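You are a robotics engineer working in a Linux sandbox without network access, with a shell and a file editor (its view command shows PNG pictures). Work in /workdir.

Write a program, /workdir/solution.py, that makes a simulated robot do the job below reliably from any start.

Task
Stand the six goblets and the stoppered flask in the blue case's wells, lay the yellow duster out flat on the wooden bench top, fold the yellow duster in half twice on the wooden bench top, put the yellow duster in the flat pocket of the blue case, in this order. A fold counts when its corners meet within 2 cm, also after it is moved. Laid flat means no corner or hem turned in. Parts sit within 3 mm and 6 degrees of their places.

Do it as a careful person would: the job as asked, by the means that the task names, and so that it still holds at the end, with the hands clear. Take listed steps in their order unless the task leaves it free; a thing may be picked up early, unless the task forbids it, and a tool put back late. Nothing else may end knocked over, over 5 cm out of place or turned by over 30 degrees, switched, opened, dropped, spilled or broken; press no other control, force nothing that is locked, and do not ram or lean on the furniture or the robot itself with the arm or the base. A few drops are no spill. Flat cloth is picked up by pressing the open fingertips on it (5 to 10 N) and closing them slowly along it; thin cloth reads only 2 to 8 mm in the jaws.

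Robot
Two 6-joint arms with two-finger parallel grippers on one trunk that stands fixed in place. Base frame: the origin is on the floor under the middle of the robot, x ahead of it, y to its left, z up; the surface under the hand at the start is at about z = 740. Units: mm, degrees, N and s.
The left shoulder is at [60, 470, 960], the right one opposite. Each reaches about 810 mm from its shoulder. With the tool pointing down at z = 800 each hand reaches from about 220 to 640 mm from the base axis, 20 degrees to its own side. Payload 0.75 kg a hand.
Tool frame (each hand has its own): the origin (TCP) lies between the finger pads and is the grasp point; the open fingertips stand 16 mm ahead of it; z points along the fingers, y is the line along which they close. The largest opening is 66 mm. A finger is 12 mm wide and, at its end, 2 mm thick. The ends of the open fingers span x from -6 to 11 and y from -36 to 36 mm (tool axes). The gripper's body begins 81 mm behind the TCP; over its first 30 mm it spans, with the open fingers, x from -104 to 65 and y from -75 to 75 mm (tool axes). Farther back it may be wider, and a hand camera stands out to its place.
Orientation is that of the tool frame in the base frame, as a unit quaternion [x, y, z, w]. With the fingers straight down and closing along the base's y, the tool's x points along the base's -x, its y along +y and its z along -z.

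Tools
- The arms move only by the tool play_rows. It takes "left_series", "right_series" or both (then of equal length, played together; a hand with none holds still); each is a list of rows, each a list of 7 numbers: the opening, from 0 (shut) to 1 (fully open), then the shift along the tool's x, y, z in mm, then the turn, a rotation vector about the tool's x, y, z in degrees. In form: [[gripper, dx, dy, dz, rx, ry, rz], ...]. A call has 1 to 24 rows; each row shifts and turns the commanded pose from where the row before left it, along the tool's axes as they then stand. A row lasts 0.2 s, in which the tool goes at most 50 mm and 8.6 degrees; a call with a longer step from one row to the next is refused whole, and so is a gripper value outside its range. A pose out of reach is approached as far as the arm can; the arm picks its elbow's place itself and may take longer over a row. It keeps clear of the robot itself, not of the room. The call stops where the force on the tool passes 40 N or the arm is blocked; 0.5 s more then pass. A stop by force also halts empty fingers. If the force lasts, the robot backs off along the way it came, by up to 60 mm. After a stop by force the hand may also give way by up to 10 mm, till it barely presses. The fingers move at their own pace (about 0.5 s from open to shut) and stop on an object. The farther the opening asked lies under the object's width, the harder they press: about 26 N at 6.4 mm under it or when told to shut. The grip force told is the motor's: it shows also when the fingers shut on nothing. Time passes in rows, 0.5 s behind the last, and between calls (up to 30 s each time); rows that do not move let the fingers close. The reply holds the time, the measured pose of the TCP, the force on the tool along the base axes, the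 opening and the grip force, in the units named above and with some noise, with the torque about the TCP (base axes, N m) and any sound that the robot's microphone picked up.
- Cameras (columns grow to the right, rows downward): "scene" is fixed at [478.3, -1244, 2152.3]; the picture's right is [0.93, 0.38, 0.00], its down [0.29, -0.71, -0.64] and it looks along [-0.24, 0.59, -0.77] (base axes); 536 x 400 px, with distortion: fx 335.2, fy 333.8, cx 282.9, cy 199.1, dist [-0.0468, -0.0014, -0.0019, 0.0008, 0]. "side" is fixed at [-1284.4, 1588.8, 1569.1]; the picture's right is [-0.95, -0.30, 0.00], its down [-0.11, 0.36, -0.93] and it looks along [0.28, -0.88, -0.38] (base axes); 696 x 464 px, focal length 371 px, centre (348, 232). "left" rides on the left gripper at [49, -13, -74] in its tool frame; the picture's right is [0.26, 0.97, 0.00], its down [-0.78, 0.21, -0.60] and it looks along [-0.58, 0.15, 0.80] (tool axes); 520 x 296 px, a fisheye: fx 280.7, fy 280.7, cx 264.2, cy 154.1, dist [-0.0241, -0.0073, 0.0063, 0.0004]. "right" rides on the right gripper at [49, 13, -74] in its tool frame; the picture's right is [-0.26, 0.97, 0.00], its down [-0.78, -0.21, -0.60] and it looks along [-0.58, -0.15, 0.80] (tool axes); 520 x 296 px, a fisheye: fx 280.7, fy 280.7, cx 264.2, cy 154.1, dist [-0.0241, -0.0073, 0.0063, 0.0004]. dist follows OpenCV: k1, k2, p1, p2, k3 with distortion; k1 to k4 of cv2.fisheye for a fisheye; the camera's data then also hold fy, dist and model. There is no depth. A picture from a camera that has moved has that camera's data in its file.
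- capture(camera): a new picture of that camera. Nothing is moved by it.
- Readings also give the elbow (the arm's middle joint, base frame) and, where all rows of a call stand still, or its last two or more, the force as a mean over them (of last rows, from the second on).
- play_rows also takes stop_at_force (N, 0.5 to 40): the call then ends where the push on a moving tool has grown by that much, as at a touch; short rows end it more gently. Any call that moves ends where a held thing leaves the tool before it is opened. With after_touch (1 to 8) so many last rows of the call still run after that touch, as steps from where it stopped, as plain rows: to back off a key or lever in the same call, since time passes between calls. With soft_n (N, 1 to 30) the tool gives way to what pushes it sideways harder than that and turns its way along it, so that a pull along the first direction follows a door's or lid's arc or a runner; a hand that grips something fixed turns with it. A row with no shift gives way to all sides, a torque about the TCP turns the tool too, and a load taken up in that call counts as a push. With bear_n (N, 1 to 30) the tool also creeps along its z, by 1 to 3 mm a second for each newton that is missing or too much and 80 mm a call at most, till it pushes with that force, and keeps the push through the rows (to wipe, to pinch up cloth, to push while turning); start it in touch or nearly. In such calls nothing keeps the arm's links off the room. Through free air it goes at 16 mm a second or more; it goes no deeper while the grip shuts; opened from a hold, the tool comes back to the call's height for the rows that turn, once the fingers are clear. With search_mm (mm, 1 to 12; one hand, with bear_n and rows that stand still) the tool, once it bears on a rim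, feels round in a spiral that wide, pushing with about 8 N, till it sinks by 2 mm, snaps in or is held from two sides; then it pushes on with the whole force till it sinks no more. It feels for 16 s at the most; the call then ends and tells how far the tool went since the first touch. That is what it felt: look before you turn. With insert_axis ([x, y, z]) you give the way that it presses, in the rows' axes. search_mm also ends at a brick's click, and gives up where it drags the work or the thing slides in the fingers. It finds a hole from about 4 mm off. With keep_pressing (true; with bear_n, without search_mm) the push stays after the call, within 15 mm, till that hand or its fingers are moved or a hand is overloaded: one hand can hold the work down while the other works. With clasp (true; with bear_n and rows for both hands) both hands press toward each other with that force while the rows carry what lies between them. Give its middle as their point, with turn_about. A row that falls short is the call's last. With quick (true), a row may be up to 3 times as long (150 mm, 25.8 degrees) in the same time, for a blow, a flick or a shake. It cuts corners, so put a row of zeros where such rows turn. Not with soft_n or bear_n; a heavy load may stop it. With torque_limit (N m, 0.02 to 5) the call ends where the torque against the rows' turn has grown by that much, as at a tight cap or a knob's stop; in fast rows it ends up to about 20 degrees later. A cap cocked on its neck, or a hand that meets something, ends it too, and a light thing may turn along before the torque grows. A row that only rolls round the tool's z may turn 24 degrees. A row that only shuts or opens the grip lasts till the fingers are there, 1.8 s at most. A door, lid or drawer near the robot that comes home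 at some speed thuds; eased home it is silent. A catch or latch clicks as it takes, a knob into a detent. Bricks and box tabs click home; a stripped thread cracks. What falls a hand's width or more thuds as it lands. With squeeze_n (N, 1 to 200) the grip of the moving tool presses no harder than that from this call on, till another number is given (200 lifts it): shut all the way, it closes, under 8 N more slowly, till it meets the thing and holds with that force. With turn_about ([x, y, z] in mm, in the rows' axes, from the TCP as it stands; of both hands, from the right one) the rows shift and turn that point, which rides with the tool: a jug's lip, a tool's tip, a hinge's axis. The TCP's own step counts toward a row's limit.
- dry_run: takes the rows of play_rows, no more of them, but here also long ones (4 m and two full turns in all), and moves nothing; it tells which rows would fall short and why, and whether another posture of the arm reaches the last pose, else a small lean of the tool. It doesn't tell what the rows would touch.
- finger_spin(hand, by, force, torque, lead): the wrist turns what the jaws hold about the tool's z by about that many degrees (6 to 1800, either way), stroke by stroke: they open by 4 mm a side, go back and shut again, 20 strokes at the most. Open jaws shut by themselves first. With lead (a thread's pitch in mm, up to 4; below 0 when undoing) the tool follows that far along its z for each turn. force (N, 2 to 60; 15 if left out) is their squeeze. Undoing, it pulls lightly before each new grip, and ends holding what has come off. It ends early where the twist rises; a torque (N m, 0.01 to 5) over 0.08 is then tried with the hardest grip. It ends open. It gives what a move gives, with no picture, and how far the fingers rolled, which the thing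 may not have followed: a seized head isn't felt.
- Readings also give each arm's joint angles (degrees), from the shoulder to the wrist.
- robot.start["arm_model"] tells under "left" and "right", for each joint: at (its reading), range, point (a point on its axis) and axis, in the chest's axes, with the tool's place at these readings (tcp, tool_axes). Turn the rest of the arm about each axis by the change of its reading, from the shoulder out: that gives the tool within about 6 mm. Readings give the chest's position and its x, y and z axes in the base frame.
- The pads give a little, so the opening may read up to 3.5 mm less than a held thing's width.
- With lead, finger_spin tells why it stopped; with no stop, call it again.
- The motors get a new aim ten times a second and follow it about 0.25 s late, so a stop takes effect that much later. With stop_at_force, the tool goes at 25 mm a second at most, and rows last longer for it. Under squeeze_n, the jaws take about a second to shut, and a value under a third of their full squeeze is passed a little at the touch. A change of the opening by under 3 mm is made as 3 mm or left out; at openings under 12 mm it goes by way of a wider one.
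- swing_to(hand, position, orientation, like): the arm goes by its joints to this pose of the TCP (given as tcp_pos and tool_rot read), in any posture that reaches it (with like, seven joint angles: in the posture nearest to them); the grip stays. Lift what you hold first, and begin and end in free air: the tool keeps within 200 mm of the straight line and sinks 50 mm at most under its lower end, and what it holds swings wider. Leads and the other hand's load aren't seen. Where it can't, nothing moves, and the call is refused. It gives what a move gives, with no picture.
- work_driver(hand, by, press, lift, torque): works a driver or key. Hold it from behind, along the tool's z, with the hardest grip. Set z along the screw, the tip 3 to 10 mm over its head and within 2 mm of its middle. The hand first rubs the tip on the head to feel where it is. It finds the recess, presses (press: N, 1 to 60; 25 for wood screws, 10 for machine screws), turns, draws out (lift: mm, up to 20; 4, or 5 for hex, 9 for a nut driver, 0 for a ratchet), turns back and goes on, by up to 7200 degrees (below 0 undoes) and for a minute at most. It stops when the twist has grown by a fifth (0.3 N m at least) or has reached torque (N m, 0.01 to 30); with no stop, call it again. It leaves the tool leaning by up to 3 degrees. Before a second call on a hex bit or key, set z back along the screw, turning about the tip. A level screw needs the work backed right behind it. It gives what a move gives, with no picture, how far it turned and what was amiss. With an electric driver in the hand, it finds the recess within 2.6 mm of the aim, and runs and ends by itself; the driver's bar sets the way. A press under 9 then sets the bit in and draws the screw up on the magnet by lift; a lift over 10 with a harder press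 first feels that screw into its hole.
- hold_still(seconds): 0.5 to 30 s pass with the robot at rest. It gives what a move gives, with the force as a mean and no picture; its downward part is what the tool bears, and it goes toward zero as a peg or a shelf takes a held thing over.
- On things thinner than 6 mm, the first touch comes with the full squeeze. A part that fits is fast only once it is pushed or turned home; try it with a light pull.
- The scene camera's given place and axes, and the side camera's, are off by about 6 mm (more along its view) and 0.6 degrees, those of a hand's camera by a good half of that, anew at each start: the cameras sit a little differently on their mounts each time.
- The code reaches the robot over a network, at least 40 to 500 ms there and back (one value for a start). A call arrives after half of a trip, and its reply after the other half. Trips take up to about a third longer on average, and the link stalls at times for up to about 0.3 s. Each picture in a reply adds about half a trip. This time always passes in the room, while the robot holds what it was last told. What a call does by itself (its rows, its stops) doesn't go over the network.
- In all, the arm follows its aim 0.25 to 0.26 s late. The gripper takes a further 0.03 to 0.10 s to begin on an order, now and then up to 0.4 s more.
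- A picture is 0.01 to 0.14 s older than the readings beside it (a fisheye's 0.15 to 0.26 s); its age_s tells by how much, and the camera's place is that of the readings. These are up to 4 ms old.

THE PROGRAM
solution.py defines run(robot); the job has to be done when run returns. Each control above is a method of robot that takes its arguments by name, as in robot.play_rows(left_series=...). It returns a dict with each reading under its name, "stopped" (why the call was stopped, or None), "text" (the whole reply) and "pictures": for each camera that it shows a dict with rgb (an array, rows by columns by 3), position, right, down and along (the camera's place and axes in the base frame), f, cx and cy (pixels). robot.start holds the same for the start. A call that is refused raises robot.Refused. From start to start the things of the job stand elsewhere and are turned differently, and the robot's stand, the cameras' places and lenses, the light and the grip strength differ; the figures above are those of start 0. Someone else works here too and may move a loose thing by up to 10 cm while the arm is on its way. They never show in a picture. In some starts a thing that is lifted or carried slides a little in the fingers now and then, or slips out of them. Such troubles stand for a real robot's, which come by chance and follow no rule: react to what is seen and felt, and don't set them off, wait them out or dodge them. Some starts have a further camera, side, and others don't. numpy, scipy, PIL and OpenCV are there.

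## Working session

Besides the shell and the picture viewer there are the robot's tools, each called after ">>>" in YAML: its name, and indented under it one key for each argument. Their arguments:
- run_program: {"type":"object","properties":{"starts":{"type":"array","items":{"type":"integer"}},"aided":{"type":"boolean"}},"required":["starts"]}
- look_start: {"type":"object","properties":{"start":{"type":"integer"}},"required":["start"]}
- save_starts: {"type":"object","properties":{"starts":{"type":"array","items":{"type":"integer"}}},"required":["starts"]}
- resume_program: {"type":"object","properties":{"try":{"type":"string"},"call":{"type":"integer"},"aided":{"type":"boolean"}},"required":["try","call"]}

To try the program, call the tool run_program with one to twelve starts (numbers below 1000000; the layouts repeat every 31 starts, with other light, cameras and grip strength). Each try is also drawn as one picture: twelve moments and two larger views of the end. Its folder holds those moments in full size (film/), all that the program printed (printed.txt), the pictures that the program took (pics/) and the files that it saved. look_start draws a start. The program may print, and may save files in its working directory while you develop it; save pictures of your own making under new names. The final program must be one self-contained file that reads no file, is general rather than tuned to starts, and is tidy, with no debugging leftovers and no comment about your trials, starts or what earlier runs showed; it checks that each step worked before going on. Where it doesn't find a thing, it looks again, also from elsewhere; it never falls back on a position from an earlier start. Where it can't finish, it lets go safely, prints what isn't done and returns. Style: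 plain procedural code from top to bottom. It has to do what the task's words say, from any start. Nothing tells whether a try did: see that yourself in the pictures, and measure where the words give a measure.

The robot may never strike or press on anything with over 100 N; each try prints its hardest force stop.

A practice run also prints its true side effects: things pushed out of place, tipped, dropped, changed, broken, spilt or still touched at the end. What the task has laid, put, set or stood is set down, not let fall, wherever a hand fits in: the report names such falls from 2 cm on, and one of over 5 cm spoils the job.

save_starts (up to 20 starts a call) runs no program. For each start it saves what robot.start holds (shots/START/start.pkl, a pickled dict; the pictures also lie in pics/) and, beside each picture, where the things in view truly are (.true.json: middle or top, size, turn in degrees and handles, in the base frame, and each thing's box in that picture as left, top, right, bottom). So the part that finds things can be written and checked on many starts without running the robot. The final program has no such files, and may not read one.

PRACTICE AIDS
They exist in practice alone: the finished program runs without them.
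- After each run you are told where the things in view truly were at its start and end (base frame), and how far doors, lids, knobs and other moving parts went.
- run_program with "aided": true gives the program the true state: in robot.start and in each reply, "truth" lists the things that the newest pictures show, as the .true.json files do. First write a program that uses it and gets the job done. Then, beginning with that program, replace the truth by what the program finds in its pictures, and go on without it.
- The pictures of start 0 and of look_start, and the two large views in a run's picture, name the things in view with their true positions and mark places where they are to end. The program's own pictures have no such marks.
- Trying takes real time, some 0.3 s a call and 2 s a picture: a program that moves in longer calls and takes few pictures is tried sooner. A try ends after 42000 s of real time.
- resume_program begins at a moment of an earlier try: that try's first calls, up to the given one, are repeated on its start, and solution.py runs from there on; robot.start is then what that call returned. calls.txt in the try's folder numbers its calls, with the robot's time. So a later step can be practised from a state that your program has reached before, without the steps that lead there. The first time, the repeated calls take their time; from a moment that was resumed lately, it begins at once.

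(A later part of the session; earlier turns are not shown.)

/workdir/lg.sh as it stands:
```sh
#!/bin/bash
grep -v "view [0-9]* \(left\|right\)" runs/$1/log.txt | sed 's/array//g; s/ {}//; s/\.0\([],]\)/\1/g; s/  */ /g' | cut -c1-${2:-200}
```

```bash
cd /workdir && ls src && wc -l src/*.py && cat cl.sh && ./cl.sh 060_start3 | cut -c1-220 | head -150
```

```text
a_core.py
b_see.py
c_room.py
d_cloth_see.py
e_cloth.py
f_flat.py
f_fold.py
f_pack.py
g_set_see.py
h_set.py
t_cloth.py
t_lib.py
t_pack.py
t_set.py
z_dev.py
   428 src/a_core.py
   340 src/b_see.py
    78 src/c_room.py
   202 src/d_cloth_see.py
   227 src/e_cloth.py
   239 src/f_flat.py
   167 src/f_fold.py
    86 src/f_pack.py
   300 src/g_set_see.py
   420 src/h_set.py
     7 src/t_cloth.py
     7 src/t_lib.py
     8 src/t_pack.py
     5 src/t_set.py
   160 src/z_dev.py
  2674 total
#!/bin/bash
# compact cloth log
for r in runs/$1*; do echo == $r; ./lg.sh ${r#runs/} ${2:-400} | grep -v "glance view\|\] shut\|MARK\|^.[0-9]* [0-9]*s. open" | sed 's/ down \[.*//; s/ top [0-9.]*//; s/, /,/g'; done
== runs/060_start3
[32 54s] map view 12 n 1 area 21991.0 open 0.29
[32 54s] flat? 21991 sides [139. 165. 203. 162.] dents [ 7. 19.7 24.5 70.9] hollow 52.4 doubt 0
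[32 54s] SPREAD
[36 65s] pinch left [492. 315. 744.] yaw 20 tilt 0
[39 76s] width 2.9
[52 101s] lowest right [ 425. 45. 1215.] views 4 hang 157 angle 83 ('c2','err',([4.,4.,6.]),'others',([-6.,65.,84.,94.]))
[52 101s] clamp right [ 426. 48. 1243. 95. 150. -8.] normal off 7
[56 114s] clamped 1.5 span 142 corners in tool [[15,2,-15],[-11,4,54]]
[73 148s] lowest left [ 383. 80. 1038.] views 3 hang 331 angle 104 ('c0','err',([ 6.,-0.,3.]),'others',([ -3.,100.,123.,324.]))
[73 148s] clamp left [ 384. 81. 1066. -90. 120. 13.] normal off 35
[77 162s] clamped 1.7 span 300 corners in tool [[32,-7,-5],[-65,8,32]]
[94 198s] lowest right [ 418. 67. 1058.] views 3 hang 312 angle 66 ('c2','err',([7.,4.,1.]),'others',([ -1.,106.,121.,302.]))
[94 198s] clamp right [ 407. 62. 1084. 116. 130. -33.] normal off 26
[98 211s] clamped 1.7 span 280 corners in tool [[27,2,-10],[-55,-65,27]]
[115 244s] lowest left [ 426. 118. 1141.] views 3 hang 228 angle 161 ('c1','err',([ 73.,28.,-11.]),'others',([-90.,11.,25.,215.]))
[115 244s] clamp left [ 410. 110. 1162. -94. 140. 12.] normal off 52
[119 263s] clamped 2.3 span 204 corners in tool [[27,-34,18],[-2,-52,15]]
[136 299s] lowest right [ 415. 55. 1155.] views 3 hang 213 angle 82 ('c2','err',([3.,5.,3.]),'others',([ -3.,61.,177.,197.]))
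[136 299s] clamp right [ 418. 56. 1183. 116. 150. 83.] normal off 29
[140 311s] clamped 1.9 span 200 corners in tool [[15,-1,-5],[47,-61,100]]
[157 344s] lowest left [ 375. 134. 1034.] views 4 hang 335 angle 111 ('c0','err',([ 1.,-1.,3.]),'others',([ -3.,100.,125.,321.]))
[157 344s] clamp left [ 372. 127. 1061. -107. 120. -125.] normal off 27
[161 358s] clamped 1.7 span 308 corners in tool [[-15,-1,-16],[32,-50,51]]
[178 394s] lowest right [ 388. 105. 1030.] views 5 hang 339 angle 70 ('c2','err',([4.,3.,3.]),'others',([ -3.,101.,113.,370.]))
[178 394s] clamp right [ 393. 104. 1057. 110. 120. 17.] normal off 2
[182 407s] clamped 1.7 span 318 corners in tool [[26,-0,6],[-60,20,59]]
[199 441s] lowest left [ 408. 68. 1052.] views 4 hang 316 angle 78 ('c0','err',([1.,0.,3.]),'others',([ -3.,96.,136.,293.]))
[199 441s] clamp left [ 400. 72. 1079. -109. 130. 23.] normal off 24
[203 454s] clamped 1.7 span 283 corners in tool [[37,-1,-3],[-27,23,70]]
[207 467s] MISHAP no two neighbouring corners were found
[208 467s] mishap open 0.09 corners [[359,422,1164],[357,422,942],[390,380,805],[400,397,895]] sides [222,147,92,273,363,68]
[219 495s] map view 53 n 5 area 17454.0 open 0.24
[219 495s] flat? 17454 sides [158. 145. 194. 91.] dents [16.4 38.2 19.4 3.6] hollow 31.1 doubt 0
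[219 495s] SPREAD
[223 507s] pinch left [480. 309. 744.] yaw 47 tilt 0
[224 510s] stopped: stopped in row 8 (left hand): the held thing left the tool; the commanded pose is now the measured one
[227 515s] width 1.7
[240 540s] lowest right [ 382. 119. 1084.] views 5 hang 283 angle 71 ('c2','err',([4.,4.,3.]),'others',([ -3.,110.,119.,252.]))
[240 540s] clamp right [ 387. 118. 1112. 111. 130. 16.] normal off 0
[244 553s] clamped 1.7 span 272 corners in tool [[17,0,7],[-71,5,76]]
[261 586s] lowest left [ 381. 79. 1027.] views 4 hang 339 angle 105 ('c0','err',([ 0.,-1.,2.]),'others',([ -2.,113.,116.,327.]))
[261 586s] clamp left [ 384. 74. 1054. -111. 130. -45.] normal off 16
[265 599s] clamped 1.7 span 304 corners in tool [[28,2,-11],[-33,-25,89]]
[282 636s] lowest right [ 426. 33. 1064.] views 5 hang 310 angle 87 ('c2','err',([3.,2.,3.]),'others',([ -3.,85.,122.,301.]))
[282 636s] clamp right [ 422. 32. 1092. 104. 140. 26.] normal off 32
[286 648s] clamped 1.7 span 286 corners in tool [[27,-1,-11],[30,53,87]]
[303 682s] lowest left [ 388. 88. 1034.] views 5 hang 335 angle 102 ('c0','err',([ 1.,-1.,3.]),'others',([ -3.,98.,128.,311.]))
[303 682s] clamp left [ 389. 87. 1062. -109. 130. -37.] normal off 32
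[307 694s] clamped 1.7 span 297 corners in tool [[30,1,-12],[-74,-1,34]]
[324 731s] lowest right [ 428. 34. 1056.] views 5 hang 314 angle 92 ('c2','err',([1.,2.,3.]),'others',([ -3.,88.,126.,307.]))
[324 731s] clamp right [ 424. 33. 1083. 104. 140. 28.] normal off 34
[328 744s] clamped 1.7 span 291 corners in tool [[25,-2,-11],[27,62,83]]
[345 777s] lowest left [ 392. 80. 1037.] views 5 hang 333 angle 102 ('c0','err',([ 2.,-2.,2.]),'others',([ -2.,98.,125.,313.]))
[345 777s] clamp left [ 391. 81. 1065. -110. 130. -24.] normal off 34
[349 790s] clamped 1.5 span 302 corners in tool [[27,3,-6],[-77,1,31]]
[366 826s] lowest right [ 368. 39. 1047.] views 4 hang 323 angle 90 ('c2','err',([1.,2.,3.]),'others',([ -3.,95.,129.,315.]))
[366 826s] clamp right [ 364. 41. 1075. 109. 140. -30.] normal off 5
[370 839s] clamped 1.7 span 294 corners in tool [[20,4,-16],[27,-36,98]]
[387 873s] lowest left [ 360. 75. 1098.] views 3 hang 272 angle 150 ('c3','err',([ -2.,-22.,-43.]),'others',([-53.,43.,81.,262.]))
[387 873s] clamp left [ 378. 85. 1117. -113. 130. 33.] normal off 60
[405 915s] lowest left [ 358. 75. 1098.] views 4 hang 273 angle 149 ('c3','err',([ -3.,-24.,-41.]),'others',([-55.,41.,79.,261.]))
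[405 915s] clamp left [ 376. 87. 1116. -113. 130. 36.] normal off 57
[423 958s] lowest left [ 357. 78. 1097.] views 3 hang 272 angle 31 ('c3','err',([ -2.,-23.,-41.]),'others',([-55.,41.,79.,261.]))
[423 958s] clamp left [ 350. 90. 1121. -93. 120. 10.] normal off 55
[427 970s] clamped 1.5 span 245 corners in tool [[-15,-5,16],[-50,-13,30]]
[431 984s] MISHAP no two neighbouring corners were found
[432 984s] mishap open 0.14 corners [[290,392,1042],[380,348,843],[378,327,853],[320,307,1039]] sides [223,23,196,91,218,209]
[443 1011s] map view 104 n 5 area 19959.0 open 0.26
[443 1011s] flat? 19959 sides [178. 90. 152. 188.] dents [24.7 4.4 14.9 23.7] hollow 32.4 doubt 0
[443 1011s] SPREAD
[447 1020s] pinch left [426. 304. 744.] yaw -79 tilt 0
[450 1028s] width 2.1
[463 1052s] lowest right [ 359. 53. 1184.] views 3 hang 185 angle 98 ('c1','err',([1.,4.,4.]),'others',([ -4.,49.,54.,169.]))
[463 1052s] clamp right [ 361. 57. 1211. 100. 150. -20.] normal off 16
[467 1065s] clamped 1.7 span 161 corners in tool [[14,-2,-16],[-17,-39,27]]
[484 1098s] lowest left [ 417. 109. 1030.] views 3 hang 334 angle 119 ('c3','err',([ 20.,-19.,-3.]),'others',([ 3.,93.,141.,325.]))
[484 1098s] clamp left [ 428. 101. 1055. -85. 130. 2.] normal off 34
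[502 1140s] lowest left [ 400. 129. 1034.] views 3 hang 328 angle 155 ('c3','err',([ 1.,-5.,-1.]),'others',([ 1.,86.,133.,319.]))
[514 1160s] lowest left [ 396. 51. 1015.] views 3 hang 326 angle 135 ('c3','err',([-2.,-2.,-1.]),'others',([ 1.,86.,136.,331.]))
[514 1160s] clamp left [ 389. 41. 1040. -111. 130. -122.] normal off 0
[518 1173s] clamped 1.7 span 299 corners in tool [[-11,-6,-19],[21,0,82]]
[536 1210s] lowest right [ 438. 67. 1044.] views 3 hang 326 angle 97 ('c1','err',([6.,4.,1.]),'others',([ -1.,85.,129.,353.]))
[536 1210s] clamp right [ 439. 67. 1072. 95. 130. -6.] normal off 13
[540 1223s] clamped 1.7 span 316 corners in tool [[14,1,3],[-32,65,89]]
[557 1257s] lowest left [ 323. 90. 1131.] views 3 hang 234 angle 110 ('c2','err',([-55.,7.,-8.]),'others',([-101.,8.,21.,225.]))
[557 1257s] clamp left [ 323. 103. 1156. -95. 130. 1.] normal off 17
[575 1298s] lowest left [ 410. 117. 1040.] views 3 hang 329 angle 103 ('c3','err',([ 0.,-3.,1.]),'others',([ -1.,107.,119.,325.]))
[575 1298s] clamp left [ 408. 114. 1068. -95. 130. -116.] normal off 32
[579 1311s] clamped 1.7 span 307 corners in tool [[-8,-5,-17],[41,-11,101]]
[596 1347s] lowest right [ 314. 91. 1130.] views 3 hang 240 angle 127 ('c0','err',([-64.,-11.,1.]),'others',([-89.,-1.,38.,267.]))
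[596 1347s] clamp right [ 325. 81. 1154. 116. 150. 12.] normal off 33
[600 1361s] clamped 1.5 span 224 corners in tool [[17,-51,-1],[-69,9,-10]]
[617 1394s] lowest left [ 367. 41. 1106.] views 3 hang 261 angle 75 ('c2','err',([11.,1.,1.]),'others',([ -1.,40.,128.,197.]))
[617 1394s] clamp left [ 368. 56. 1130. -94. 140. -8.] normal off 64
[621 1409s] clamped 1.7 span 228 corners in tool [[6,4,-29],[-58,6,-27]]
[638 1444s] lowest right [ 455. 72. 1076.] views 3 hang 293 angle 93 ('c0','err',([ 1.,7.,-1.]),'others',([ 1.,98.,99.,323.]))
[638 1444s] clamp right [ 447. 69. 1102. 94. 110. -37.] normal off 38
[642 1458s] clamped 1.7 span 283 corners in tool [[28,-5,9],[-69,-24,48]]
[659 1491s] lowest left [ 358. 145. 1054.] views 5 hang 317 angle 89 ('c2','err',([ 5.,-1.,2.]),'others',([ -2.,97.,110.,293.]))
[659 1491s] clamp left [ 362. 143. 1082. -107. 120. -25.] normal off 13
[663 1509s] clamped 1.7 span 291 corners in tool [[35,2,-4],[-29,-7,108]]
[667 1523s] MISHAP no two neighbouring corners were found
[668 1523s] mishap open 0.1 corners [[301,379,810],[335,425,899],[342,431,1165],[337,423,947]] sides [106,266,218,148,361,48]
[679 1550s] map view 160 n 5 area 22023.0 open 0.29
[679 1550s] flat? 22023 sides [232. 129. 188. 141.] dents [20.8 20.1 20.9 16.9] hollow 43.2 doubt 0
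[679 1550s] SPREAD
[679 1550s] File "solution.py",line 2594,in run | File "solution.py",line 2660,in main | File "solution.py",line 1757,in see_to_duster | File "solution.py",line 2647,in dev_budget | <run_path>.GiveUp: dev budget
[679 1550s] real time 5256
```

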